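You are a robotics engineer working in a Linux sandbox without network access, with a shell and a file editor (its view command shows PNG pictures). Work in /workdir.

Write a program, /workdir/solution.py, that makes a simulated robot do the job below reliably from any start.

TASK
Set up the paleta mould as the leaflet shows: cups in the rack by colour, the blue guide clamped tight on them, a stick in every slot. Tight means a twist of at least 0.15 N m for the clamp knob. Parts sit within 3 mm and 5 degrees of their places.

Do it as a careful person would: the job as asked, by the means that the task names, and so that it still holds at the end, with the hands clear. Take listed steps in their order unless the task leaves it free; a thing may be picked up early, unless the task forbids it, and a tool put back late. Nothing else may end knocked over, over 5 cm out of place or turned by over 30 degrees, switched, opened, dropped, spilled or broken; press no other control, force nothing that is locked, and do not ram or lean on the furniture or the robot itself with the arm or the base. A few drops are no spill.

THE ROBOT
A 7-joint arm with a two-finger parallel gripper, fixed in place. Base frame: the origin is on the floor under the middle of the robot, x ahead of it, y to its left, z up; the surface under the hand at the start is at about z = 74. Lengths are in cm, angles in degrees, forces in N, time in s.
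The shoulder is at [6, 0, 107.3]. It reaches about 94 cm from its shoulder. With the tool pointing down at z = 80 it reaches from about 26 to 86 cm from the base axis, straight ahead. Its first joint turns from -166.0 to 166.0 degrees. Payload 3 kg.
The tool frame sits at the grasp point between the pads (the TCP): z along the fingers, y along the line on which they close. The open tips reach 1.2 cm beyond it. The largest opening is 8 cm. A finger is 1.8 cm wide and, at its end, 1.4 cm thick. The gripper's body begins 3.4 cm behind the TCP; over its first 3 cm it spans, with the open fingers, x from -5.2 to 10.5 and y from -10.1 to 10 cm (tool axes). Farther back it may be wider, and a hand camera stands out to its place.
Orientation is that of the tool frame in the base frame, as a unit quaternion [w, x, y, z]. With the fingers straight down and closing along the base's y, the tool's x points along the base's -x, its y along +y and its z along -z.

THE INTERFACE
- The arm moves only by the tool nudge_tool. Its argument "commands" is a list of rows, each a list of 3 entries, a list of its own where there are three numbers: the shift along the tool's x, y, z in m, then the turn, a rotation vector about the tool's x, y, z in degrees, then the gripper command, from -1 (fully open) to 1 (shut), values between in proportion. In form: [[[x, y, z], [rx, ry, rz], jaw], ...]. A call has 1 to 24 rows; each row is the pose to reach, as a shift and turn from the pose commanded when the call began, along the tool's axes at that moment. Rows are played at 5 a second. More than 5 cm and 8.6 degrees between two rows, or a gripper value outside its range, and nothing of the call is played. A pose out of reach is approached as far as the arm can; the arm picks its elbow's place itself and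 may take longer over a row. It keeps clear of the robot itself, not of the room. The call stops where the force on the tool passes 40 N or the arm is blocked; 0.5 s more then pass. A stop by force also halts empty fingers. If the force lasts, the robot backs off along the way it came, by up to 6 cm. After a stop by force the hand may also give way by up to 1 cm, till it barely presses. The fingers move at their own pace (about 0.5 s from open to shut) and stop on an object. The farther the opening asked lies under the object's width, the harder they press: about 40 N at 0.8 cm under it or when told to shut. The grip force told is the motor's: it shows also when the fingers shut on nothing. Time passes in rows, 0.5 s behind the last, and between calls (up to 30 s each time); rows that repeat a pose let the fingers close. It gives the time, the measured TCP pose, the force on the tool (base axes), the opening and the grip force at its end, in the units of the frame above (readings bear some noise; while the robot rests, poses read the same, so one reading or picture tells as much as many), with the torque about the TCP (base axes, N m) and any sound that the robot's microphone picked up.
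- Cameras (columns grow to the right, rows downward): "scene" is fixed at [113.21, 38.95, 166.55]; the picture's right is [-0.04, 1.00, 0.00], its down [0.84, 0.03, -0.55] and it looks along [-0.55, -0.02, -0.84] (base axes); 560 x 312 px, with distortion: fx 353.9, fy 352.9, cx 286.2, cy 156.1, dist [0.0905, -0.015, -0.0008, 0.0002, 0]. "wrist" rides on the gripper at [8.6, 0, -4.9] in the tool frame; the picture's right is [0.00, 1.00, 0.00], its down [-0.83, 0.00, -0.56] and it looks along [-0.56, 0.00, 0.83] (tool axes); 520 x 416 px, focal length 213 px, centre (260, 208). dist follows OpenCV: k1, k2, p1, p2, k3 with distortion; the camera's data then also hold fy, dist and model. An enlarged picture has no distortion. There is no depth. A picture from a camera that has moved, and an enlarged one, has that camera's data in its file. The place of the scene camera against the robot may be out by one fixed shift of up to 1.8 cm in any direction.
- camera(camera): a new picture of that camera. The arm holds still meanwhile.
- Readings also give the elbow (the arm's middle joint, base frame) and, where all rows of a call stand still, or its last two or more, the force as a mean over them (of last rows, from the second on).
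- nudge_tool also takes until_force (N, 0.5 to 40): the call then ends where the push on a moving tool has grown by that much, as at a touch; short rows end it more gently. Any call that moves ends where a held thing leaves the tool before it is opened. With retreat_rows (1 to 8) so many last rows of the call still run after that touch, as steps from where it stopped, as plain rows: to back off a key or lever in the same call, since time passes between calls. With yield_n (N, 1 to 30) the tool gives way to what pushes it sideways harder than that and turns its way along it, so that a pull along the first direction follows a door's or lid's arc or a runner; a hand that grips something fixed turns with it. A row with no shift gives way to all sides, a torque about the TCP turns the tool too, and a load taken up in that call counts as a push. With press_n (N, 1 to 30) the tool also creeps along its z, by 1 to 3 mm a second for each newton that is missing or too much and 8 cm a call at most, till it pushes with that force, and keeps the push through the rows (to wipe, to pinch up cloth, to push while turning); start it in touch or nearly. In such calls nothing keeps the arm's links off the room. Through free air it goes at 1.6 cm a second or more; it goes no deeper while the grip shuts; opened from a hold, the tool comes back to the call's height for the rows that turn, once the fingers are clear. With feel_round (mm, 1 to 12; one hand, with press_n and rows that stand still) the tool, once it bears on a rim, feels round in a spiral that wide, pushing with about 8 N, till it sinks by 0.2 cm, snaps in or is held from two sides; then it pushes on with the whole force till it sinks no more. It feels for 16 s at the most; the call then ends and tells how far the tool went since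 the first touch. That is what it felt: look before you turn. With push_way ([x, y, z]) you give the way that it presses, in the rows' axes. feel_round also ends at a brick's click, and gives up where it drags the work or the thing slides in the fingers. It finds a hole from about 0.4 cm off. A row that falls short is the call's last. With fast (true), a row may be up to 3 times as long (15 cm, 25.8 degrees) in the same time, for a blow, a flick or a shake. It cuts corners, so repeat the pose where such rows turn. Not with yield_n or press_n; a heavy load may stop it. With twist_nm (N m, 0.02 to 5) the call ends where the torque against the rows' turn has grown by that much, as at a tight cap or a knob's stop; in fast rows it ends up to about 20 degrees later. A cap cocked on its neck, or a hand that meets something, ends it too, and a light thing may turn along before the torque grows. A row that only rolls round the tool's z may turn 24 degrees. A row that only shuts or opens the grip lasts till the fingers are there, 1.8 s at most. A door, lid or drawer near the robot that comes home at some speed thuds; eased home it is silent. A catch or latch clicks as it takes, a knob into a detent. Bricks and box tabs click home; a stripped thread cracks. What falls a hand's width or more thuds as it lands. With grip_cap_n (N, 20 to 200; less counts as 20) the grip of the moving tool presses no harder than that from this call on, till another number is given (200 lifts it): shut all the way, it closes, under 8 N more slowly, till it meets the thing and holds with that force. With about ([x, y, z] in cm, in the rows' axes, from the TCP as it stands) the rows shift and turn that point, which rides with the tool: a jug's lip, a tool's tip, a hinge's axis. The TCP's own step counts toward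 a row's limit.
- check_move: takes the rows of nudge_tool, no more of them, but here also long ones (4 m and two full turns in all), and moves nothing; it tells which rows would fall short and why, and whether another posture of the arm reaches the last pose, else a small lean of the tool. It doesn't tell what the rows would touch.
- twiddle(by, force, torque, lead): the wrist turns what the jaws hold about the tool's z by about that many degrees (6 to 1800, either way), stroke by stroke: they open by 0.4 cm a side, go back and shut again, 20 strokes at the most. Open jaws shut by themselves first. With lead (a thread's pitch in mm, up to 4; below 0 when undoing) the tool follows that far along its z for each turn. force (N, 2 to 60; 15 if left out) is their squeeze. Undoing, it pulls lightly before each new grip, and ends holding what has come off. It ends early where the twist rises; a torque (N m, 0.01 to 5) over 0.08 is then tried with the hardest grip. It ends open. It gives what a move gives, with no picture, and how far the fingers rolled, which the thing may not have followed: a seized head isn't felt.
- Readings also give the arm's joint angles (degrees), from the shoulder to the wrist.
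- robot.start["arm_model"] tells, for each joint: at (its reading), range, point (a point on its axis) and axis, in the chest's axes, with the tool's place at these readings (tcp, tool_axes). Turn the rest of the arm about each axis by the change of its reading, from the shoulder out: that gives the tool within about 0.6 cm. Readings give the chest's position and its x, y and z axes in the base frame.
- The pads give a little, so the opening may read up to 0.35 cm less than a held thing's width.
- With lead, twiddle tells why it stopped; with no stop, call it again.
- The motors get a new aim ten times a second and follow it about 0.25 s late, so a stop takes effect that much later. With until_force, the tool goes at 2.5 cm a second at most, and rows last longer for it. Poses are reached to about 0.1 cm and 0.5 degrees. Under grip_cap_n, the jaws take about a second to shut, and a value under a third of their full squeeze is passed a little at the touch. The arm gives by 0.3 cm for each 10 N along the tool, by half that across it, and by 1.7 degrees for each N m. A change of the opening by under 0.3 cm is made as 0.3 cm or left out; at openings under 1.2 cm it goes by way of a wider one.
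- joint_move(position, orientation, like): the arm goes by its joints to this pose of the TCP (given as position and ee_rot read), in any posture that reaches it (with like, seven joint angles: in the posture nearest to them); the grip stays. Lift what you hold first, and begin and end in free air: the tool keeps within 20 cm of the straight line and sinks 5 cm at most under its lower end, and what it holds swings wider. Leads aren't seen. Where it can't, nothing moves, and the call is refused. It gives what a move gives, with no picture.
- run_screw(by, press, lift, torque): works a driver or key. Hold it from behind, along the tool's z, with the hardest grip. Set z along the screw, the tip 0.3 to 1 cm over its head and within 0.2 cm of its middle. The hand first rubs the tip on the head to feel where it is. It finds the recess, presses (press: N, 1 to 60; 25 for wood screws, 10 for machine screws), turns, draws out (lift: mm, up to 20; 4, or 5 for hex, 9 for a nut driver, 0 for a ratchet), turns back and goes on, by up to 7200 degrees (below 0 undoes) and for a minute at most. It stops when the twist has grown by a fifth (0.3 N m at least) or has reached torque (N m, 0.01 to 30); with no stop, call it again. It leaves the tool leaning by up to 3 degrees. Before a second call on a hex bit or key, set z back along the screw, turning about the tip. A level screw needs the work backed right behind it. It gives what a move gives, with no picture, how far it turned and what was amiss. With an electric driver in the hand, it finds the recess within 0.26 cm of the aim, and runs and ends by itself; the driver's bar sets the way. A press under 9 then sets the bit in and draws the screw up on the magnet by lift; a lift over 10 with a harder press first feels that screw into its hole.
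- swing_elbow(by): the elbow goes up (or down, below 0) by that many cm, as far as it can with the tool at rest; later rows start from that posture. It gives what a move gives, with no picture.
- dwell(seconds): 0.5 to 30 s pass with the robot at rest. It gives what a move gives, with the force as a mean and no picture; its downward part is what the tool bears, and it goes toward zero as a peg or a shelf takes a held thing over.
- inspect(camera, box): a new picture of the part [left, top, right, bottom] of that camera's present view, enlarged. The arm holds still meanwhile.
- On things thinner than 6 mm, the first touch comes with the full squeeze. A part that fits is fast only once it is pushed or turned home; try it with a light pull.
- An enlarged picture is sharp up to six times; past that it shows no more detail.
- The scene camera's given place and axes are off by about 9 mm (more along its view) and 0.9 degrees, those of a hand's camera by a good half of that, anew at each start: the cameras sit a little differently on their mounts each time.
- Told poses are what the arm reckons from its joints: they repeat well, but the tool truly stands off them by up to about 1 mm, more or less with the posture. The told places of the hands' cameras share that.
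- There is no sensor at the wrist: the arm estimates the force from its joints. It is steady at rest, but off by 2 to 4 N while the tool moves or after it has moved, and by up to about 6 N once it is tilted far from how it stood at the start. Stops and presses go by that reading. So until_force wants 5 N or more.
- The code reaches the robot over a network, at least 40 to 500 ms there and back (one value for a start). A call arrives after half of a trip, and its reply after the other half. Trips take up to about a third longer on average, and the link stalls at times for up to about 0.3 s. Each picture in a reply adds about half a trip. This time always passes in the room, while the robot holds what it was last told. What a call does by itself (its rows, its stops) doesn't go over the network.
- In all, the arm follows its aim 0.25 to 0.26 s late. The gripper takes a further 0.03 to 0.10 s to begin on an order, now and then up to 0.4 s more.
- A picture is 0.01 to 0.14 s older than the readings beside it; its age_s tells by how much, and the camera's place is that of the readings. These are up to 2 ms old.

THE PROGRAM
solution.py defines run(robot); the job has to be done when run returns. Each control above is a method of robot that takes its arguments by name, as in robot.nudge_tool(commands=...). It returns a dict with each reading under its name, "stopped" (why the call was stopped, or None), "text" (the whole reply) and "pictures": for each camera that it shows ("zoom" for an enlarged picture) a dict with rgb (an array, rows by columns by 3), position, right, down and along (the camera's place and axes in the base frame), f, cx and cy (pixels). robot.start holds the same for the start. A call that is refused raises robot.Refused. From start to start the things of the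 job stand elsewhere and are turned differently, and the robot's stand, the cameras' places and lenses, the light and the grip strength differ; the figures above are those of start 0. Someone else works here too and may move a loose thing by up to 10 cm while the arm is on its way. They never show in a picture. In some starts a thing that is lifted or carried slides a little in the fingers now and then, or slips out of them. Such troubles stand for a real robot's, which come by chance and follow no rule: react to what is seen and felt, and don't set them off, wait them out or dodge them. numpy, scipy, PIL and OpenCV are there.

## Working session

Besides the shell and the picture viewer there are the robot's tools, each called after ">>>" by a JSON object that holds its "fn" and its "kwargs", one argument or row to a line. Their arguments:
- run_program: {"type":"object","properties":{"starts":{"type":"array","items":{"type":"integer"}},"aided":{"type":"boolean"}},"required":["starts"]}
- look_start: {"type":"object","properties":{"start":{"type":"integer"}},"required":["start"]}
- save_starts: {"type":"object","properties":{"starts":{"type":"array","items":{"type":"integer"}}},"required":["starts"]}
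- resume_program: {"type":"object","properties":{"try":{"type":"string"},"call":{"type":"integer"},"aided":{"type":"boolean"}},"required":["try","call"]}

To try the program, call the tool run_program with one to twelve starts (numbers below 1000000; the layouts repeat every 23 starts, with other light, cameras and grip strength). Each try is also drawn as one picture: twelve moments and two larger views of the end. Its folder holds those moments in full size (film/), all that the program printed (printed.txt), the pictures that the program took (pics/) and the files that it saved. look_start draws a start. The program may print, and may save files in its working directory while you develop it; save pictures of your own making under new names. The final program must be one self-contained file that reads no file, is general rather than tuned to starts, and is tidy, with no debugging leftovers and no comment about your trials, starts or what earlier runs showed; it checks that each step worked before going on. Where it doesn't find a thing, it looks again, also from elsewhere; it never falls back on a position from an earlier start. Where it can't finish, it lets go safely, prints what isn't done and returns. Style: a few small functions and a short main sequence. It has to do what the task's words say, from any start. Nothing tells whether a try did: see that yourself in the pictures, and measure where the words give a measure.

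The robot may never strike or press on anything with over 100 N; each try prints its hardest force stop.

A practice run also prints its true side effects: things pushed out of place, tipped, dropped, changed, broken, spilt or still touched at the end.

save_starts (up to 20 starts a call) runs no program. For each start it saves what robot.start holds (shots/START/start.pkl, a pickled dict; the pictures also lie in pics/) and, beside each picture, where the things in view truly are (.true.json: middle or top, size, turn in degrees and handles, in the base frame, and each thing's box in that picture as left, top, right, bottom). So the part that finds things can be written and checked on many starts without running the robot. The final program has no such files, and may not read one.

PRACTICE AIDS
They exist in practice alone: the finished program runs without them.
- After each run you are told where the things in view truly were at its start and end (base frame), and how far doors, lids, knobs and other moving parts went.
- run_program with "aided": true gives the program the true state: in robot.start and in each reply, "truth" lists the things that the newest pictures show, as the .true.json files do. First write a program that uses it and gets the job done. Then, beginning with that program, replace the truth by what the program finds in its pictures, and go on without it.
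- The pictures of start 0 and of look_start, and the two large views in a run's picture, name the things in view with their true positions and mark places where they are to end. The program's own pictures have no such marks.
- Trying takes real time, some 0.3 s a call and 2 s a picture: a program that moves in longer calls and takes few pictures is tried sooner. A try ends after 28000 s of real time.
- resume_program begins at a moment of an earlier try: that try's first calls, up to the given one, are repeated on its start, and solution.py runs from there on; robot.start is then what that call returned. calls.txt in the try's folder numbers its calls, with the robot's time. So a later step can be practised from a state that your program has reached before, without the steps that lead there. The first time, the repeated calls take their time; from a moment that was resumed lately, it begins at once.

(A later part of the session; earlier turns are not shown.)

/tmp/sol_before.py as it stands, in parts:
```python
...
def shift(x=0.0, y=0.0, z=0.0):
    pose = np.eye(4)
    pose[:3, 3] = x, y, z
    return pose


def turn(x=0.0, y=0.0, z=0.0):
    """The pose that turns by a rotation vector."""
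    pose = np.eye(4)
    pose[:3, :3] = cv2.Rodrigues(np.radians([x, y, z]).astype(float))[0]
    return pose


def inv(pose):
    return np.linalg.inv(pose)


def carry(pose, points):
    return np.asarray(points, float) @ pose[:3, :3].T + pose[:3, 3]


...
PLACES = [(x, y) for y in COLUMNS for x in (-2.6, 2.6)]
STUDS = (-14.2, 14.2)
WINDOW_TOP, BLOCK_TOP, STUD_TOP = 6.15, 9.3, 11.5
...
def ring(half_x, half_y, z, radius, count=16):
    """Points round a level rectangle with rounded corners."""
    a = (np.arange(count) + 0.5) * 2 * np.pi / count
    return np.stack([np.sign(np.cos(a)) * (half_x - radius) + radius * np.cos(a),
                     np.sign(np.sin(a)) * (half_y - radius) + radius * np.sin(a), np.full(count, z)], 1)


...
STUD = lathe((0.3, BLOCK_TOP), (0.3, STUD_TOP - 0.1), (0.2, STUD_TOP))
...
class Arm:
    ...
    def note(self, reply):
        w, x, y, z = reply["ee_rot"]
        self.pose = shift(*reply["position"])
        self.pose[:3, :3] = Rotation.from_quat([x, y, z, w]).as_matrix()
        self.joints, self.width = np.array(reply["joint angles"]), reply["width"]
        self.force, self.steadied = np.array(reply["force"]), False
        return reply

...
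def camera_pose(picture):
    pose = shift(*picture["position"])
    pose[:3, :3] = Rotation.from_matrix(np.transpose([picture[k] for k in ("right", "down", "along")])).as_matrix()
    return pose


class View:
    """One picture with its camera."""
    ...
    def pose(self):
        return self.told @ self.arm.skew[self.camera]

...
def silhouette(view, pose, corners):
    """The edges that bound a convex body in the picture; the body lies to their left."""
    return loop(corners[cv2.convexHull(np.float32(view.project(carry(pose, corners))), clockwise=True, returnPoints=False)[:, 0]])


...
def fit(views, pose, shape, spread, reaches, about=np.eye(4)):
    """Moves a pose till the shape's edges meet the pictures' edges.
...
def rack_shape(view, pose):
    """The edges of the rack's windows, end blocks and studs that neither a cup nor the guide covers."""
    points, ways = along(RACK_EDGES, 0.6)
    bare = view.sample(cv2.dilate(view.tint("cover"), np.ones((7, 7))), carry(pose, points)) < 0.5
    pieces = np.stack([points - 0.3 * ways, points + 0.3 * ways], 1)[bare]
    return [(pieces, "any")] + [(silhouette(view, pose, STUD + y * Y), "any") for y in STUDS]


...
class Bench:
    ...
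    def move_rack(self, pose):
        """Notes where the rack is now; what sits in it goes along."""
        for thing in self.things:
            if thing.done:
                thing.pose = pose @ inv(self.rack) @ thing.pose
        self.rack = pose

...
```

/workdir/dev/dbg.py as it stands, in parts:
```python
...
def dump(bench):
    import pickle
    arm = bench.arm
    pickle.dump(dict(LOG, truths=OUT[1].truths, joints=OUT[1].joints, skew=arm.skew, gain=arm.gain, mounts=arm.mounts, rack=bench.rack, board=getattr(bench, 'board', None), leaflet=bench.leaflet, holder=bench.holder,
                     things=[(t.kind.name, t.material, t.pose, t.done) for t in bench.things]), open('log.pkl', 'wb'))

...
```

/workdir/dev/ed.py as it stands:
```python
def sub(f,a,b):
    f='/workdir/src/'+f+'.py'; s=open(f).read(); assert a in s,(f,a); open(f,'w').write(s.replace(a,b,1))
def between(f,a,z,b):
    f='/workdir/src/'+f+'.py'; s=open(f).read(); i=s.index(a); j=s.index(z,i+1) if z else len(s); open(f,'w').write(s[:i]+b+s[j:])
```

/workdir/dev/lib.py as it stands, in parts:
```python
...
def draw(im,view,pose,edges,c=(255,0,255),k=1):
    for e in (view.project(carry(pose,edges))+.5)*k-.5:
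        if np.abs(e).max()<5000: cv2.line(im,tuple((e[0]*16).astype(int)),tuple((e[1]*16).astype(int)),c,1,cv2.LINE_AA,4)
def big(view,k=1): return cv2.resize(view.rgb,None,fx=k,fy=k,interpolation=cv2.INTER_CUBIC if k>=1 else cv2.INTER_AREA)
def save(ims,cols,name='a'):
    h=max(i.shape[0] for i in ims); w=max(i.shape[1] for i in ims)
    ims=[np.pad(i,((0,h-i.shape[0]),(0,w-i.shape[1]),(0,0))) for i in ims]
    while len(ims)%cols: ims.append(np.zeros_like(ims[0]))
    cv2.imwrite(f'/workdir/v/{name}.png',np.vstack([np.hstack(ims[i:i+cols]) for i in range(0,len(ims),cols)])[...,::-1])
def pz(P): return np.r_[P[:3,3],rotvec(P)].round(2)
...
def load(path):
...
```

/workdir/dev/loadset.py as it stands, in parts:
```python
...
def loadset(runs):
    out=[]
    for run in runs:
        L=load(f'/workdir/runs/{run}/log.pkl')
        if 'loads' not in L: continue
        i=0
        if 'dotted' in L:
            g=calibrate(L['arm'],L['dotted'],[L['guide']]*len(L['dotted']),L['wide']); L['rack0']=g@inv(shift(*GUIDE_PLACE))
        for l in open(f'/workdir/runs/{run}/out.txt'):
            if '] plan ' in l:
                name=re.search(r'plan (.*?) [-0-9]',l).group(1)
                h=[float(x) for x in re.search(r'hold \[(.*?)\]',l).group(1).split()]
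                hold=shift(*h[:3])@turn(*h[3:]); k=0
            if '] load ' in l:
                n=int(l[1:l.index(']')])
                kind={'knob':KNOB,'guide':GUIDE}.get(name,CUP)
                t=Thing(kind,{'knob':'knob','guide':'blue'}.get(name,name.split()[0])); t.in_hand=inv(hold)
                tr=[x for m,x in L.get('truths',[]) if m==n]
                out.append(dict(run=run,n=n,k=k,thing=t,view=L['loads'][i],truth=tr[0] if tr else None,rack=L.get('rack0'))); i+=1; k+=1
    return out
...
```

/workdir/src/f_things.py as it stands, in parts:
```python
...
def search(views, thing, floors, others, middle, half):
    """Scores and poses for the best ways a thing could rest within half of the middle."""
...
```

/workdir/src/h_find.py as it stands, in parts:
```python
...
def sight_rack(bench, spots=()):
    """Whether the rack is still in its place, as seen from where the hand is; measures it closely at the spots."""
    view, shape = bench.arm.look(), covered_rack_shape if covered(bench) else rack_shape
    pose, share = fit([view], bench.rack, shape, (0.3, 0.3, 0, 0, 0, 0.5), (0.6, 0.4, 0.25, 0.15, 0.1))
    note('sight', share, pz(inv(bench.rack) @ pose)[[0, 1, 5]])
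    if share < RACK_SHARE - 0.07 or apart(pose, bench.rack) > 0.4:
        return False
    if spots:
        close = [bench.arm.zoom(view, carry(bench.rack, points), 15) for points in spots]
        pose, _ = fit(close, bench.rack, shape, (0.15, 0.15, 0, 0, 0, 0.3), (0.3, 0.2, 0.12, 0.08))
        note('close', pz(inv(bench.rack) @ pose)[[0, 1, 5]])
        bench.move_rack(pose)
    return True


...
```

```bash
cd /workdir && cat > dev/o58.py <<'E'
# true rack, guide, cups and sticks, against each other
import sys; sys.path.insert(0,'dev')
from lib import *
import os
for f in sorted(glob.glob('runs/*/log.pkl')):
    r=f.split('/')[1]
    if not os.path.exists(f'runs/{r}/guide.cp') or (len(sys.argv)>1 and r<sys.argv[1]): continue
    L=pickle.load(open(f,'rb'))
    T=L.get('truths')
    if not T: continue
    rack=L['rack']; ng=pickle.load(open(f'runs/{r}/guide.cp','rb'))['n']
    loc=lambda t: carry(inv(rack),np.array(t['centre'],float))
    def track(name,lo=0):
        out=[]
        for n,tr in T:
            for t in tr:
                if t['name']==name and n>=lo:
                    v=(*loc(t)[:2].round(2).tolist(),)
                    if not out or out[-1][1]!=v: out.append((n,v))
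        return out
    S=max(([t for t in tr if 'stick'==t['name'][-5:] and 81.3<t['centre'][2]<82.6] for n,tr in T[::-1][:6]),key=len)
    C=max(([t for t in tr if 'cup' in t['name'] and 80<t['centre'][2]<80.3] for n,tr in T[::-1][:6]),key=len)
    def offs(ts):
        if not ts: return np.zeros((1,2))+np.nan
        return np.array([min((loc(t)[:2]-q for q in np.array(PLACES)),key=np.linalg.norm) for t in ts])
    print(r,ng,'rack',track('paleta rack')[-3:],'guide',track('stick guide',ng-2),'cups',offs(C).mean(0),'sticks',offs(S).mean(0))
E
python3 dev/o58.py 028 | cut -c1-260; grep -A22 'plan guide' runs/044_start56/out.txt | cut -c1-170
```

```text
028_start12 351 rack [] guide [] cups [-0.05  0.08] sticks [nan nan]
028_start14 700 rack [(60, (0.05, 0.04)), (752, (0.05, 0.14)), (830, (0.05, 0.04))] guide [(700, (0.05, -0.06))] cups [0.04 0.07] sticks [ 0.03 -0.01]
028_start20 416 rack [] guide [] cups [ 0.01 -0.12] sticks [nan nan]
029_start13 530 rack [] guide [] cups [0.01 0.19] sticks [nan nan]
029_start18 329 rack [] guide [] cups [-0.07 -0.08] sticks [-0.03 -0.11]
029_start21 260 rack [] guide [] cups [0.02 0.09] sticks [nan nan]
029_start8 439 rack [] guide [] cups [0.15 0.11] sticks [nan nan]
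029_start9 553 rack [] guide [(553, (0.05, 0.17)), (619, (-0.02, 0.1)), (746, (-0.09, 0.03))] cups [-0.1   0.17] sticks [-0.07  0.06]
034_start0 533 rack [] guide [] cups [0.05 0.1 ] sticks [-0.01  0.04]
034_start21 356 rack [] guide [] cups [0.22 0.08] sticks [ 0.1  -0.03]
034_start8 631 rack [(981, (0.09, 0.15))] guide [(963, (0.02, 0.07))] cups [0.09 0.15] sticks [0.01 0.09]
040_start1 333 rack [(691, (-0.09, 0.07))] guide [(602, (0.01, 0.07))] cups [-0.11  0.06] sticks [nan nan]
040_start12 623 rack [] guide [] cups [ 0.08 -0.03] sticks [0.03 0.03]
040_start13 676 rack [] guide [] cups [-0.02  0.26] sticks [-0.04  0.14]
040_start2 477 rack [] guide [] cups [-0.07  0.21] sticks [0.01 0.06]
040_start8 587 rack [] guide [] cups [0.08 0.01] sticks [0.05 0.08]
041_start1 319 rack [] guide [] cups [0.08 0.05] sticks [0.07 0.11]
041_start20 623 rack [] guide [] cups [0.14 0.14] sticks [0.09 0.07]
041_start3 329 rack [] guide [] cups [-0.13  0.18] sticks [-0.03  0.08]
041_start4 490 rack [] guide [] cups [-0.06  0.19] sticks [-0.04  0.07]
041_start5 371 rack [] guide [] cups [-0.01  0.07] sticks [0.05 0.02]
041_start7 334 rack [] guide [] cups [0.16 0.11] sticks [ 0.07 -0.  ]
042_start52 542 rack [] guide [] cups [-0.01 -0.1 ] sticks [ 0.01 -0.1 ]
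042_start57 388 rack [] guide [] cups [-0.09  0.13] sticks [-0.07  0.02]
042_start62 454 rack [] guide [] cups [-0.02  0.13] sticks [-0.03 -0.02]
042_start65 331 rack [] guide [(338, (-0.09, 0.03)), (382, (0.01, 0.03)), (411, (-0.09, 0.03))] cups [-0.14  0.19] sticks [-0.07  0.06]
042_start68 492 rack [] guide [] cups [-0.1  0.2] sticks [-0.05  0.19]
043_start61 499 rack [] guide [] cups [-0.01  0.18] sticks [-0.01  0.07]
043_start63 338 rack [] guide [] cups [-0.02  0.17] sticks [-0.01  0.04]
044_start56 382 rack [] guide [] cups [-0.08  0.24] sticks [0.   0.06]
044_start79 372 rack [] guide [] cups [0.04 0.08] sticks [-0.02 -0.08]
044_start86 345 rack [] guide [] cups [0.01 0.25] sticks [0.   0.11]
[351] plan guide 1.42 [14.01 -0.    1.83  0.    0.   -0.  ] hold [   0.     0.     1.5 -180.     0.     0. ] 4.4 stop [ 0.   0.  10.1  0.   0.   0. ]
[357] hover guide 0.65 [-0.01  0.03 -0.03  0.    0.   -0.1 ]
[357] links [  87.7   45.7    2.7   87.1   -2.6   47.1 -178.7] 9.68
[359] lower False [-0.03 -0.08  0.    0.08  0.08 -0.16] [-0.8  0.2 -1.2]
[360] grip 4.39 [-0.04 -0.08  0.01  0.    0.16 -0.16] [  88.7   50.2    1.7   86.    -1.9   43.7 -178.9]
[362] load guide 0.66 0.59 [-0.04 -0.01 -0.03  0.05  0.37 -0.02] 4.39
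[372] load guide 0.66 0.6 [-0.02 -0.    0.01  0.06  0.14  0.07] 4.39
[373] sight 0.5 [ 0.06 -0.1  -0.29]
[375] close [ 0.03 -0.12 -0.37]
[377] load guide 0.66 0.54 [ 0.05  0.01 -0.04  0.1  -1.14  0.01] 4.39
[379] lower False [-0.03 -0.02  0.06  0.12 -0.07  0.04] [-1.9 -1.2 -1.8]
[382] seated guide True 0.66 [ 0.06  0.06 -0.13 -0.16 -0.34  0.21]
[382] CHECKPOINT guide
[382] plan knob 0.66 [ 16.43  20.97  -0.03   0.     0.   -83.87] hold [ -0.     0.     1.65   0.   180.     0.  ] 2.8 stop [ 0.   14.2  10.75  0.    0.   -0.  ]
[389] hover knob 0.85 [-0.03  0.01  0.    0.    0.   -2.9 ]
[389] links [105.6  58.9   0.   65.7   0.1  55.4  -5.1] 5.84
[391] lower False [-0.01 -0.06 -0.04 -0.    0.   -0.2 ] [-1.2  1.3  1.3]
[392] grip 2.81 [-0.01 -0.06 -0.03 -0.    0.   -0.2 ] [105.7  63.5  -0.1  63.3   0.2  53.1  -2.6]
[395] load knob 0.86 0.65 [ 0.   -0.    0.07  0.04  1.13 -0.01] 2.81
[401] load knob 0.91 0.58 [-0.   -0.01 -0.01  0.13  0.21  0.  ] 2.81
[402] sight 0.83 [-0.02  0.11  0.13]
[403] close [-0.02  0.07  0.1 ]
[405] lower True [-0.08  0.06 -0.72  0.31 -0.04 -0.17] [-0.1  0.4  0.7]
```

```bash
cd /workdir && cat > dev/o59.py <<'E'
import sys,re; sys.path.insert(0,'dev')
from lib import *
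import os
for f in sorted(glob.glob('runs/*/log.pkl')):
    r=f.split('/')[1]
    if not os.path.exists(f'runs/{r}/guide.cp') or not os.path.exists(f'runs/{r}/cups.cp') or r<'029': continue
    L=pickle.load(open(f,'rb')); T=L.get('truths')
    if not T: continue
    rack=pickle.load(open(f'runs/{r}/cups.cp','rb'))['bench']['rack']
    ng=pickle.load(open(f'runs/{r}/guide.cp','rb'))['n']
    loc=lambda t: carry(inv(rack),np.array(t['centre'],float))
    offs=lambda ts: np.array([min((loc(t)[:2]-q for q in np.array(PLACES)),key=np.linalg.norm) for t in ts]) if ts else np.zeros((1,2))+np.nan
    C0=max(([t for t in tr if 'cup' in t['name'] and 80<t['centre'][2]<80.3] for n,tr in T if ng-15<n<=ng),key=len)
    S=max(([t for t in tr if 'stick'==t['name'][-5:] and 81.3<t['centre'][2]<82.6] for n,tr in T[::-1][:6]),key=len)
    C=max(([t for t in tr if 'cup' in t['name'] and 80<t['centre'][2]<80.3] for n,tr in T[::-1][:6]),key=len)
    txt=open(f'runs/{r}/out.txt').read(); txt=txt[:txt.index('CHECKPOINT guide')]; txt=txt[txt.rindex('plan guide'):]
    hold=re.search(r'hold \[(.*?)\]',txt).group(1).split()[3:]
    print(r,hold,'cups then',offs(C0).mean(0),'| close',re.findall(r'close \[(.*?)\]',txt)[-1:],'seated',re.findall(r'seated.*\[(.*?)\]',txt)[-1].split()[:2],'| st-cup',offs(S).mean(0)-offs(C).mean(0),'skew',pz(L['skew']['wrist'])[[0,1,3,4,5]])
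E
python3 dev/o59.py | cut -c1-220; sed -n '/^def snap/,/^def best_fit/p' src/d_see.py; sed -n '/^def calibrate/,/^def [a-z_]*(/p' src/e_survey.py
```

```text
029_start13 ['-180.', '0.', '0.'] cups then [0.   0.14] | close [' 0.03 -0.08 -0.17'] seated ['-0.06', '-0.04'] | st-cup [nan nan] skew [-0.   -0.17  0.33  0.09 -0.14]
029_start18 ['-180.', '0.', '0.'] cups then [-0.05  0.02] | close ['-0.02 -0.   -0.07'] seated ['0.03', '0.12'] | st-cup [ 0.04 -0.03] skew [0.62 0.58 0.04 0.61 0.1 ]
029_start21 ['-180.', '0.', '0.'] cups then [0.07 0.04] | close ['-0.04 -0.07 -0.19'] seated ['-0.14', '0.09'] | st-cup [nan nan] skew [-0.41  0.   -0.09 -0.12  0.47]
029_start8 ['-180.', '0.', '0.'] cups then [0.1  0.05] | close ['-0.01 -0.08 -0.39'] seated ['-0.', '0.1'] | st-cup [nan nan] skew [ 0.05 -0.2  -0.26  0.04 -0.2 ]
029_start9 ['-180.', '0.', '0.'] cups then [-0.06  0.02] | close [' 0.04 -0.12 -0.17'] seated ['0.02', '0.06'] | st-cup [ 0.02 -0.11] skew [-0.18  0.88  0.01  0.32 -0.14]
034_start0 ['-180.', '0.', '0.'] cups then [0.   0.08] | close ['-0.04 -0.09 -0.36'] seated ['-0.05', '0.1'] | st-cup [-0.06 -0.06] skew [-0.53  0.32 -0.34  0.3  -0.27]
034_start21 ['-180.', '0.', '0.'] cups then [0.06 0.07] | close ['-0.03 -0.11 -0.2 '] seated ['-0.12', '0.02'] | st-cup [-0.11 -0.12] skew [-0.4  -0.   -0.11 -0.11  0.54]
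034_start8 ['-180.', '0.', '0.'] cups then [0.1  0.11] | close [' 0.   -0.06 -0.28'] seated ['-0.03', '0.11'] | st-cup [-0.09 -0.05] skew [ 0.05 -0.23 -0.33  0.04 -0.12]
040_start1 ['-180.', '0.', '0.'] cups then [0.03 0.13] | close ['-0.06  0.05  0.32'] seated ['0.11', '-0.04'] | st-cup [nan nan] skew [-0.05 -0.41  0.22  0.05 -0.52]
040_start12 ['-180.', '0.', '0.'] cups then [-0.01  0.06] | close ['-0.04  0.06  0.31'] seated ['-0.04', '-0.04'] | st-cup [-0.05  0.06] skew [-0.01  0.23  0.06  0.25 -0.03]
040_start13 ['-180.', '0.', '0.'] cups then [-0.01  0.15] | close [' 0.02 -0.08 -0.27'] seated ['-0.02', '0.'] | st-cup [-0.02 -0.12] skew [-0.02 -0.17  0.31  0.11 -0.17]
040_start2 ['-180.', '0.', '0.'] cups then [-0.02  0.08] | close [' 0.01 -0.11 -0.16'] seated ['0.04', '-0.02'] | st-cup [ 0.08 -0.15] skew [ 0.11 -0.03  0.41  0.12 -0.23]
040_start8 ['-180.', '0.', '0.'] cups then [0.09 0.06] | close [' 0.03 -0.07 -0.2 '] seated ['-0.06', '0.11'] | st-cup [-0.04  0.07] skew [ 0.06 -0.22 -0.32  0.01 -0.13]
041_start1 ['-180.', '0.', '0.'] cups then [0.04 0.11] | close ['-0.04  0.08  0.31'] seated ['-0.03', '-0.07'] | st-cup [-0.01  0.06] skew [-0.04 -0.4   0.27  0.05 -0.55]
041_start20 ['-180.', '0.', '0.'] cups then [0.08 0.03] | close ['-0.03 -0.14 -0.27'] seated ['-0.01', '-0.02'] | st-cup [-0.05 -0.07] skew [-0.12  0.43  0.04  0.05 -0.02]
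041_start3 ['-180.', '0.', '0.'] cups then [-0.02  0.03] | close [' 0.04 -0.13 -0.37'] seated ['0.04', '0.08'] | st-cup [ 0.1 -0.1] skew [-0.29  0.12 -0.29  0.17 -0.02]
041_start4 ['-180.', '0.', '0.'] cups then [0.02 0.09] | close [' 0.05 -0.11 -0.34'] seated ['-0.', '0.05'] | st-cup [ 0.03 -0.12] skew [-0.1  -0.42  0.13 -0.45  0.11]
041_start5 ['-180.', '0.', '0.'] cups then [ 0.13 -0.02] | close [' 0.01 -0.1  -0.39'] seated ['0.04', '0.09'] | st-cup [ 0.06 -0.05] skew [0.25 0.14 0.48 0.1  0.15]
041_start7 ['-180.', '0.', '0.'] cups then [0.02 0.1 ] | close ['-0.08 -0.1  -0.16'] seated ['-0.11', '-0.01'] | st-cup [-0.09 -0.11] skew [ 0.34 -0.14 -0.32  0.13 -0.52]
042_start52 ['-180.', '0.', '0.'] cups then [ 0.05 -0.06] | close ['-0.03 -0.02 -0.22'] seated ['0.04', '0.11'] | st-cup [ 0.02 -0.  ] skew [-0.07 -0.    0.12  0.27  0.08]
042_start57 ['-180.', '0.', '0.'] cups then [-0.04  0.04] | close ['-0.02 -0.06 -0.19'] seated ['0.02', '-0.02'] | st-cup [ 0.02 -0.11] skew [-0.45  0.32 -0.33 -0.53 -0.22]
042_start62 ['-180.', '0.', '0.'] cups then [ 0.03 -0.01] | close ['-0.01 -0.12 -0.45'] seated ['0.01', '0.1'] | st-cup [-0.02 -0.14] skew [ 0.57 -0.07 -0.13 -0.18 -0.21]
042_start65 ['-180.', '0.', '0.'] cups then [-0.03  0.08] | close [' 0.03 -0.1  -0.26'] seated ['0.11', '0.01'] | st-cup [ 0.06 -0.12] skew [ 0.32  0.12 -0.34  0.18  0.22]
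042_start68 ['-180.', '0.', '0.'] cups then [-0.04  0.13] | close ['0.04 0.07 0.23'] seated ['0.02', '-0.14'] | st-cup [ 0.05 -0.01] skew [ 0.32 -0.48 -0.44 -0.63 -0.19]
043_start61 ['-180.', '0.', '0.'] cups then [-0.    0.09] | close ['-0.   -0.11 -0.24'] seated ['0.02', '-0.04'] | st-cup [-0.   -0.11] skew [ 0.14 -0.37  0.49  0.01 -0.19]
043_start63 ['-180.', '0.', '0.'] cups then [-0.05  0.08] | close ['-0.02 -0.15 -0.2 '] seated ['-0.02', '-0.01'] | st-cup [ 0.01 -0.14] skew [-0.02  0.48  0.02  0.06 -0.13]
044_start56 ['-180.', '0.', '0.'] cups then [-0.02  0.07] | close [' 0.03 -0.12 -0.37'] seated ['0.06', '0.06'] | st-cup [ 0.09 -0.18] skew [-0.45  0.06  0.1  -0.24  0.32]
044_start79 ['-180.', '0.', '0.'] cups then [0.   0.03] | close ['-0.01 -0.06 -0.02'] seated ['-0.09', '-0.04'] | st-cup [-0.06 -0.16] skew [ 0.61 -0.03  0.13 -0.11  0.25]
044_start86 ['-180.', '0.', '0.'] cups then [-0.02  0.09] | close [' 0.03 -0.11 -0.29'] seated ['0.01', '0.06'] | st-cup [-0.01 -0.14] skew [ 0.39  0.25  0.11  0.17 -0.56]
def snap(view, pose, edges, material, reach):
    """Searches across the edges, up to reach cm, for where the picture shows them."""
    points, ways = along(edges, max(0.2, np.linalg.norm(edges[:, 1] - edges[:, 0], axis=1).sum() / 300))
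    seen = view.sees(carry(pose, points))
    points, ways = points[seen], ways[seen]
    if len(points) < 4:
        return None
    pixels, scale = view.project(carry(pose, points)), view.scale(carry(pose, points))
    run = unit(view.project(carry(pose, points + 0.02 * ways)) - pixels)
    normal = np.stack([-run[:, 1], run[:, 0]], 1)
    span = np.maximum(reach * scale, 2.5)
    offsets = span[:, None] * np.linspace(-1, 1, 25)
    spots = pixels[:, None] + offsets[..., None] * normal[:, None]
    gap = np.maximum(span / 10, 0.8)[:, None, None] * normal[:, None]

    def drop(image, gap):
        return np.mean([pick(image, spots + k * run[:, None] - gap) - pick(image, spots + k * run[:, None] + gap) for k in (-1.5, 0, 1.5)], 0)

    change = drop(view.tint("any"), gap)
    step = 3 * np.linalg.norm(change, axis=-1)
    if material == "dark":
        step = np.maximum(-2 * change.sum(-1), 0)
    elif material == "warm":
        step = np.maximum(drop(view.tint(material), gap), 0)
    elif material != "any":
        step *= np.clip(drop(view.tint(material), 2.5 * gap) + (0.1 if reach > 0.3 else 0.7), 0.05, 1)
    best = np.clip((step * (1 - 0.5 * np.linspace(-1, 1, 25) ** 2)).argmax(1), 1, 23)
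    rows = np.arange(len(best))
    before, peak, after = step[rows, best - 1], step[rows, best], step[rows, best + 1]
    nudge = np.clip((after - before) / np.maximum(4 * peak - 2 * (before + after), 1e-4), -1, 1)
    found = pixels + (offsets[rows, best] + nudge * span / 12)[:, None] * normal
    return points, found, normal, np.clip(peak / 0.25, 0, 1), 1 / np.maximum(scale * reach / 5, 0.6)


def fit(views, pose, shape, spread, reaches, about=np.eye(4)):
    """Moves a pose till the shape's edges meet the pictures' edges.

    shape(view, pose) lists (edges, material); spread holds the expected errors of the three shifts
    and turns, in the frame `about` of the thing, with 0 for those that stay. Gives the pose and the
    share of the edges that was found.
    """
    spread = np.array(spread, float)
    free, values, base, back = spread > 0, np.zeros(np.count_nonzero(spread)), pose @ about, inv(about)

    def posed(values):
        full = np.zeros(6)
        full[free] = values * spread[free]
        return base @ shift(*full[:3]) @ turn(*full[3:]) @ back

    def misses(values):
        moved = posed(values)
        return np.concatenate([((view.project(carry(moved, points)) - found) * normal).sum(1) * sharpness
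                               for view, (points, found, normal, _, sharpness) in matches])

    share = 0.0
    for reach in reaches:
        matches = [(view, snap(view, pose, edges, material, reach)) for view in views for edges, material in shape(view, pose)]
        matches = [(view, match) for view, match in matches if match]
        if not matches:
            return pose, 0.0
        strength = np.concatenate([match[3] for _, match in matches])
        miss = misses(values)
        slope = np.stack([misses(values + 1e-3 * row) - miss for row in np.eye(len(values))], 1) / 1e-3
        step = np.zeros(len(values))
        for softness in (4, 2, 1.5, 1, 1):
            weight = strength / (1 + ((miss + slope @ step) / softness) ** 2) ** 2
            step = -np.linalg.solve((slope.T * weight) @ slope + 4 * np.eye(len(values)), (slope.T * weight) @ miss + 4 * values)
        values = values + step
        pose, share = posed(values), np.mean(strength * (np.abs(miss + slope @ step) < 1.5))
    return pose, share


def best_fit(views, guesses, *how):
def calibrate(arm, views, guesses, pads):
    """Finds how the hand camera truly sits, and the guide's pose, from its dots and from views of the open fingers."""
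    dots = [find_dots(view, guess, 0.7) for view, guess in zip(views, guesses)]
    if sum(np.isfinite(found[:, 0]).sum() >= 8 for found in dots) < 3:
        return None
    corners = np.median([find_pads(view) for view in pads], 0) if pads else None

    def misses(values):
        arm.skew["wrist"] = shift(*values[:3]) @ turn(*values[3:6])
        points = carry(guesses[0] @ shift(*values[6:9]) @ turn(z=values[9]), DOTS)
        far = [np.nan_to_num((view.project(points) - found) / view.scale(points)[:, None] / 0.02).ravel()
               for view, found in zip(views, dots)]
        near = [(view.project(carry(view.tool, PADS)) - corners).ravel() / 0.07 for view in pads[-1:]]
        return np.concatenate(far + near + [values[:6] / 0.6, values[8:9] / 0.03])

    values = least_squares(misses, np.zeros(10)).x
    values = least_squares(misses, values, loss="soft_l1").x
    left = np.abs(misses(values))
    return guesses[0] @ shift(*values[6:9]) @ turn(z=values[9]) if np.median(left[left > 0]) < 2 else None


def rack_shape(view, pose):
```

```bash
cd /workdir && cat > dev/o60.py <<'E'
import sys,re; sys.path.insert(0,'dev')
from lib import *
ims=[]
def guide_close(r):
    L=load(f'runs/{r}/log.pkl'); arm=L['arm']
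    rack=pickle.load(open(f'runs/{r}/cups.cp','rb'))['bench']['rack']
    ng=pickle.load(open(f'runs/{r}/guide.cp','rb'))['n']
    loc=lambda t: carry(inv(rack),np.array(t['centre'],float))
    C0=max(([t for t in tr if 'cup' in t['name'] and 80<t['centre'][2]<80.3] for n,tr in L['truths'] if ng-15<n<=ng),key=len)
    off=np.array([min((loc(t)[:2]-q for q in np.array(PLACES)),key=np.linalg.norm) for t in C0]).mean(0)
    out=[]
    mount=np.mean(arm.mounts,0); mount[:3,:3]=Rotation.from_matrix(mount[:3,:3]).as_matrix()
    fs=sorted(glob.glob(f'runs/{r}/pics/*_zoom.json'),key=lambda f:int(f.split('/')[-1].split('_')[0]))
    Js=[json.load(open(f)) for f in fs]
    for i in range(2,len(fs)):
        a,b=Js[i-1],Js[i]
        p=carry(inv(rack),np.array(a['position']))
        if a['position']==b['position'] and abs(p[1])<4 and 27<p[2]<33 and abs(abs(p[0])-8.6)<7 and a['f']>500 and b['f']>500 and not out:
            for f,j in zip(fs[i-1:i+1],(a,b)):
                j=dict(j,rgb=cv2.imread(f[:-4]+'png')[...,::-1].copy()); arm.pose=camera_pose(j)@inv(mount); arm.width=4.4
                out.append(View(arm,'wrist',j))
    return rack,rack@shift(*off),out
if __name__=='__main__':
  for r in sys.argv[1:]:
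    rack,true,views=guide_close(r)
    print(r,len(views),pz(inv(rack)@true),[pz(inv(rack)@v.pose) for v in views[:1]])
    for v in views:
        im=big(v,1.6).copy()
        for e,m in rack_shape(v,true): draw(im,v,true,e,k=1.6)
        ims.append(im)
  save(ims,2)
E
python3 dev/o60.py 044_start56 041_start1
```

```text
044_start56 2 [-0.02  0.07  0.    0.    0.    0.  ] [array([   8.81,    0.58,   29.54,  107.16, -107.93,  -33.22])]
041_start1 2 [0.04 0.11 0.   0.   0.   0.  ] [array([   9.17,   -0.02,   29.34,  108.2 , -106.96,  -33.63])]
```

View /workdir/v/a.png

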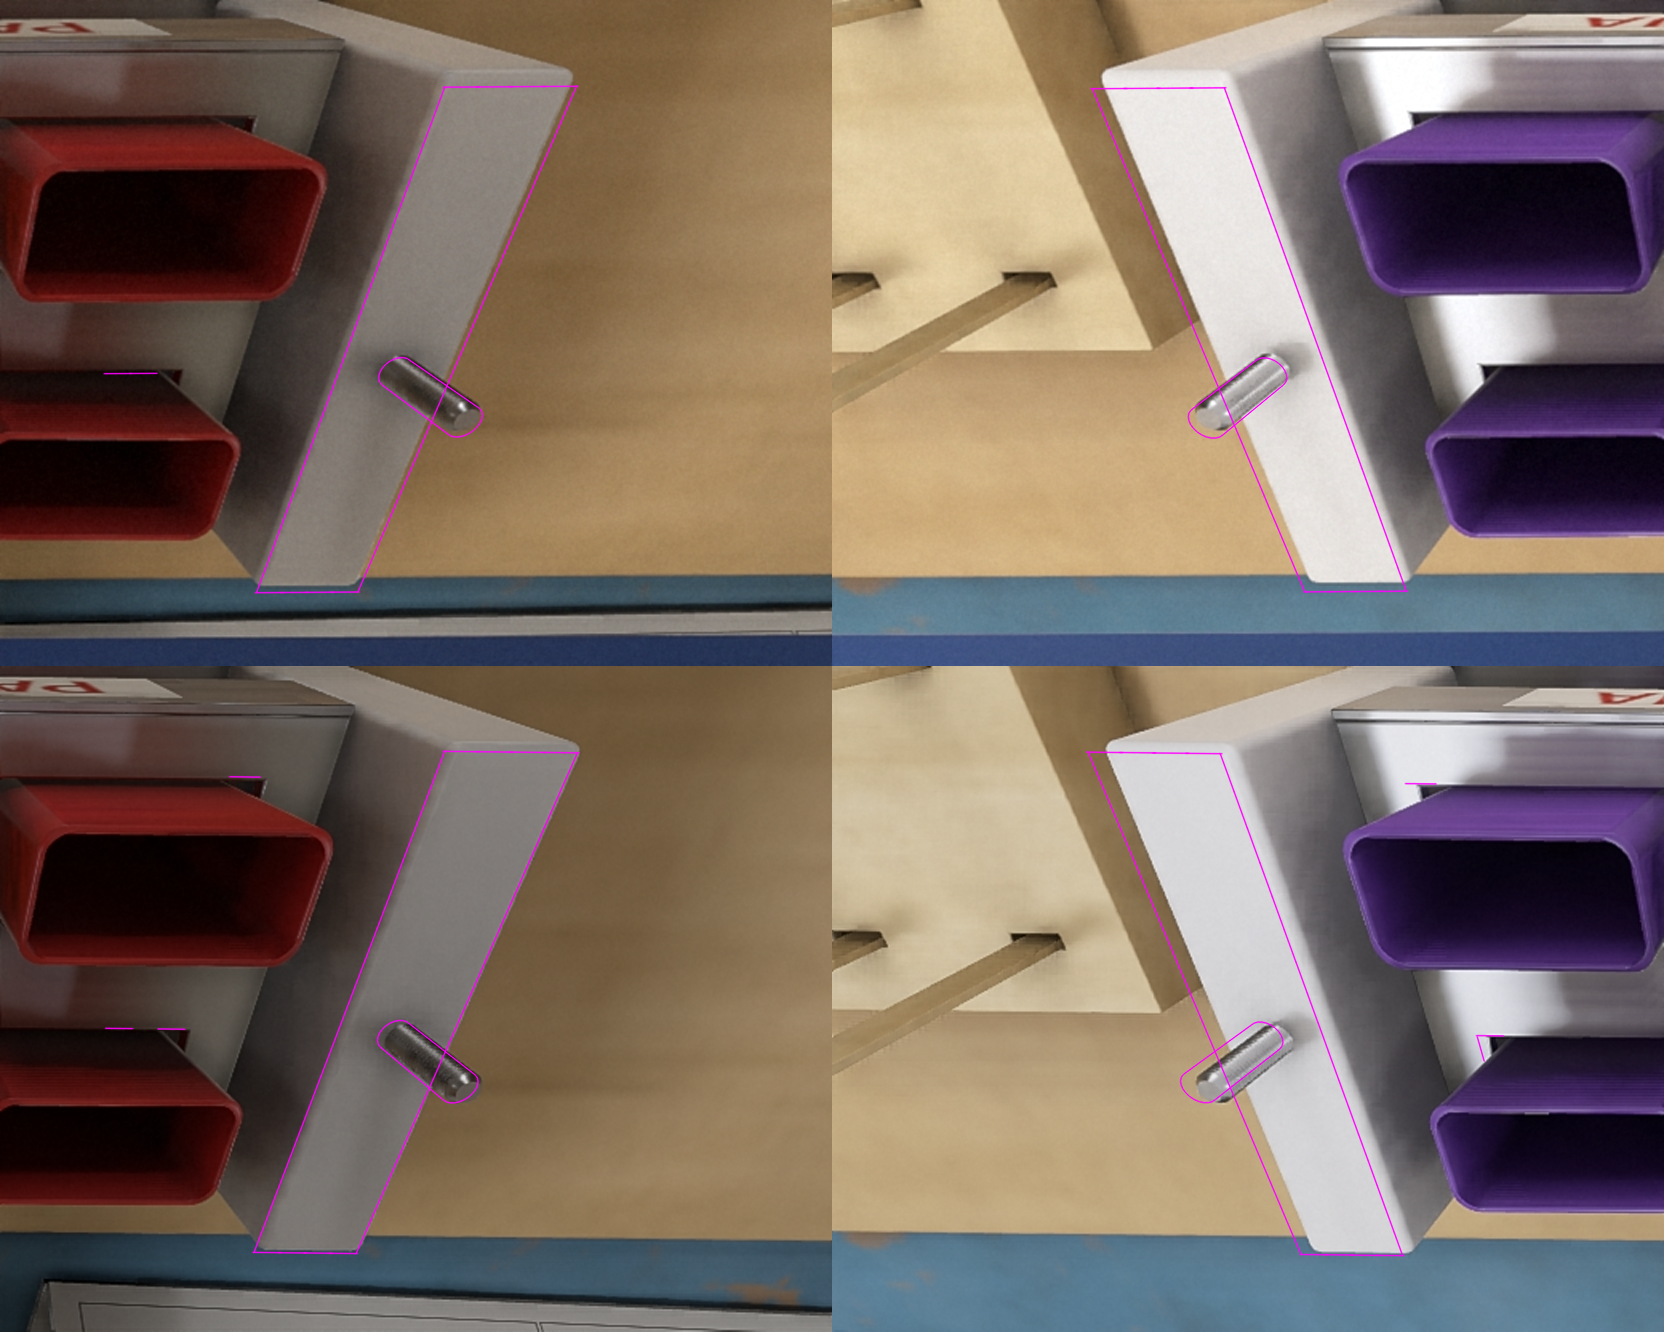

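```bash
cd /workdir && cat > dev/o61.py <<'E'
import sys,re,os; sys.path.insert(0,'dev')
from o60 import *
if not os.path.exists('/tmp/gc.pkl'):
    D={}
    for f in sorted(glob.glob('runs/*/guide.cp')):
        r=f.split('/')[1]
        if r<'029' or not os.path.exists(f'runs/{r}/cups.cp') or not os.path.exists(f'runs/{r}/log.pkl'): continue
        try: rack,true,views=guide_close(r)
        except Exception as e: print(r,repr(e)[:60]); continue
        if len(views)==2:
            D[r]=rack,true,[{k:x for k,x in v.__dict__.items() if k not in('arm','tints')} for v in views],views[0].arm.skew,views[0].arm.gain
    pickle.dump(D,open('/tmp/gc.pkl','wb'))
D=pickle.load(open('/tmp/gc.pkl','rb'))
class A: pass
R=(0.3,0.2,0.12,0.08)
def joint(views,rack): return fit(views,rack,rack_shape,(0.15,0.15,0,0,0,0.3),R)[0]
def zfree(views,rack): return fit(views,rack,rack_shape,(0.15,0.15,0.2,0,0,0.3),R)[0]
def each(views,rack,shape=rack_shape):
    P=[pz(inv(rack)@fit([v],rack,shape,(0.15,0.15,0,0,0,0),R)[0]) for v in views]
    return rack@shift(*(P[0]+P[1])[:3]/2)@turn(z=np.degrees((P[0][0]-P[1][0])/28.4))
studs=lambda v,p:[(silhouette(v,p,STUD+y*Y),'any') for y in STUDS]
blocks=lambda v,p:[(silhouette(v,p,np.concatenate([ring(4.9,1.0,BLOCK_TOP,0.1),ring(5.0,1.1,BLOCK_TOP-0.1,0.2),ring(5,1.1,0,0.2)])+y*Y),'any') for y in STUDS]
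outer=lambda v,p:studs(v,p)+[(np.array([[[-4.8,s*15.22,BLOCK_TOP],[4.8,s*15.22,BLOCK_TOP]] for s in(1,-1)]),'any')]
def only(shape,z=0):
    return lambda views,rack: fit(views,rack,shape,(0.15,0.15,z,0,0,0.3),R)[0]
M=dict(joint=joint,zfree=zfree,each=each,studs=only(studs),eachstud=lambda v,r:each(v,r,studs),eachouter=lambda v,r:each(v,r,outer),outerz=only(outer,0.2))
out={k:[] for k in M}
for r,(rack,true,vs,skew,gain) in D.items():
    arm=A(); arm.skew=skew; arm.gain=gain; views=[]
    for d in vs:
        v=View.__new__(View); v.__dict__.update(d); v.arm=arm; v.tints={}; views.append(v)
    for k,m in M.items(): out[k].append(pz(inv(rack)@m(views,rack))[[0,1,2,5]])
    print(r,pz(inv(rack)@true)[:2],*[out[k][-1][[1,3]] for k in M])
for k in M:
    o=np.array(out[k]); print(k,'mean',o.mean(0),'std',o.std(0),'max',np.abs(o).max(0))
E
python3 dev/o61.py | cut -c1-200
```

```text
029_start13 [0.   0.14] [-0.08 -0.17] [ 0. -0.] [0.01 0.04] [-0.02 -0.04] [0.   0.02] [-0.  0.] [0.   0.02]
029_start18 [-0.05  0.02] [-0.   -0.07] [-0.   -0.06] [-0.   -0.06] [-0.04 -0.14] [-0.01 -0.08] [ 0.   -0.08] [-0.   -0.06]
029_start21 [0.07 0.04] [-0.07 -0.19] [0.05 0.1 ] [0.07 0.14] [0.04 0.05] [0.05 0.06] [0.06 0.08] [0.06 0.09]
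029_start8 [0.1  0.05] [-0.08 -0.39] [ 0.04 -0.12] [ 0.05 -0.12] [ 0.02 -0.16] [ 0.04 -0.12] [ 0.04 -0.12] [ 0.05 -0.11]
040_start12 [-0.01  0.06] [0.06 0.31] [-0.04  0.08] [-0.04  0.08] [-0.05  0.07] [-0.05  0.06] [-0.04  0.1 ] [-0.04  0.08]
040_start13 [-0.01  0.15] [-0.08 -0.27] [ 0.01 -0.06] [ 0.02 -0.04] [ 0.01 -0.05] [ 0.02 -0.04] [ 0.01 -0.06] [ 0.01 -0.04]
040_start8 [0.09 0.06] [-0.07 -0.2 ] [ 0.04 -0.02] [ 0.05 -0.  ] [ 0.04 -0.02] [ 0.04 -0.02] [ 0.04 -0.02] [ 0.05 -0.02]
041_start1 [0.04 0.11] [0.08 0.31] [-0.06 -0.02] [-0.05  0.  ] [-0.05 -0.01] [-0.05  0.  ] [-0.05 -0.02] [-0.05 -0.01]
041_start20 [0.08 0.03] [-0.14 -0.27] [0.02 0.04] [0.03 0.04] [-0.04 -0.07] [0.02 0.06] [0.02 0.04] [0.02 0.04]
041_start3 [-0.02  0.03] [-0.13 -0.37] [ 0.   -0.05] [ 0.02 -0.02] [0.04 0.05] [ 0.01 -0.02] [ 0.   -0.06] [ 0.01 -0.04]
041_start4 [0.02 0.09] [-0.11 -0.34] [-0.01 -0.1 ] [ 0.   -0.06] [-0.   -0.07] [ 0.02 -0.04] [-0.01 -0.12] [-0.01 -0.09]
041_start7 [0.02 0.1 ] [-0.1  -0.16] [0.01 0.09] [0.01 0.1 ] [-0.    0.06] [-0.01  0.04] [0.01 0.08] [0.01 0.08]
042_start52 [ 0.05 -0.06] [-0.02 -0.22] [0.1  0.04] [0.1  0.06] [0.1  0.04] [0.1  0.04] [0.1  0.04] [0.1  0.05]
042_start62 [ 0.03 -0.01] [-0.12 -0.45] [ 0.05 -0.09] [ 0.05 -0.08] [-0.02 -0.23] [ 0.05 -0.06] [ 0.04 -0.08] [ 0.05 -0.05]
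042_start68 [-0.04  0.13] [0.07 0.23] [-0.05 -0.06] [-0.05 -0.06] [-0.05 -0.06] [-0.04 -0.06] [-0.05 -0.08] [-0.05 -0.06]
043_start61 [-0.    0.09] [-0.11 -0.24] [-0.    0.02] [-0.    0.04] [-0.02 -0.02] [-0.01 -0.  ] [-0. -0.] [-0.    0.01]
043_start63 [-0.05  0.08] [-0.15 -0.2 ] [-0.01  0.03] [0.   0.04] [-0.04 -0.04] [-0.    0.04] [-0.    0.04] [-0.    0.03]
044_start56 [-0.02  0.07] [-0.12 -0.37] [ 0.02 -0.09] [ 0.02 -0.1 ] [-0.02 -0.17] [ 0.03 -0.08] [ 0.02 -0.08] [ 0.02 -0.07]
044_start79 [0.   0.03] [-0.06 -0.02] [0.01 0.04] [0.01 0.06] [0.   0.02] [0.   0.04] [0.02 0.06] [0.02 0.05]
044_start86 [-0.02  0.09] [-0.11 -0.29] [ 0.01 -0.05] [0.01 0.02] [ 0.01 -0.04] [ 0.01 -0.04] [ 0.01 -0.06] [ 0.01 -0.04]
joint mean [-0.   -0.07  0.   -0.17] std [0.03 0.07 0.   0.22] max [0.08 0.15 0.   0.45]
zfree mean [-0.01  0.01 -0.17 -0.01] std [0.03 0.04 0.05 0.06] max [0.08 0.1  0.25 0.12]
each mean [0.07 0.02 0.   0.  ] std [0.04 0.04 0.   0.07] max [0.14 0.1  0.   0.14]
studs mean [-0.01 -0.    0.   -0.04] std [0.03 0.04 0.   0.08] max [0.08 0.1  0.   0.23]
eachstud mean [ 0.    0.01  0.   -0.01] std [0.04 0.04 0.   0.05] max [0.07 0.1  0.   0.12]
eachouter mean [ 0.03  0.01  0.   -0.02] std [0.04 0.03 0.   0.07] max [0.09 0.1  0.   0.12]
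outerz mean [-0.01  0.01 -0.08 -0.01] std [0.03 0.04 0.05 0.06] max [0.08 0.1  0.16 0.11]
```

```bash
cd /workdir && python3 - <<'E'
import sys; sys.path.insert(0,'dev')
from ed import *
sub('h_find','''        pose, _ = fit(close, bench.rack, shape, (0.15, 0.15, 0, 0, 0, 0.3), (0.3, 0.2, 0.12, 0.08))
        note('close', pz(inv(bench.rack) @ pose)[[0, 1, 5]])
        bench.move_rack(pose)''','''        pose, _ = fit(close, bench.rack, shape, (0.15, 0.15, 0.2 * (len(spots) > 1), 0, 0, 0.3), (0.3, 0.2, 0.12, 0.08))
        note('close', pz(inv(bench.rack) @ pose)[[0, 1, 5]])
        bench.move_rack(shift(z=bench.rack[2, 3] - pose[2, 3]) @ pose)''')
sub('h_find','''    """Whether the rack is still in its place, as seen from where the hand is; measures it closely at the spots."""''',
'''    """Whether the rack is still in its place, as seen from where the hand is; measures it closely at the spots.

    Its rounded edges make it look a little small, so a fit to both ends leaves the height free.
    """''')
E
dev/mk t7; cat dev/ev.sh
```

```text
#!/bin/sh
# events of runs
for r in "$@"; do echo "== $r"; grep -E "TROUBLE|  !|BYST|ELBOW|CHECK|RACK|FAR|RAKE|END|Trouble:" runs/$r/out.txt | grep -vE "it sank and bears|None .'hardest press|as was asked|twist at" | sed 's/CHECKPOINT /@/; s/  */ /g; s/; the commanded pose.*{}//' | cut -c1-${W:-110} | awk '{k=$0; sub(/^\[[0-9]*\]/,"",k); k=substr(k,1,30); if(k==p){n++} else {if(n)printf "(x%d)",n+1; n=0; printf "%s%s", (index($0,"@")?" ":"\n"), $0}; p=k} END{print ""}'; done
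```

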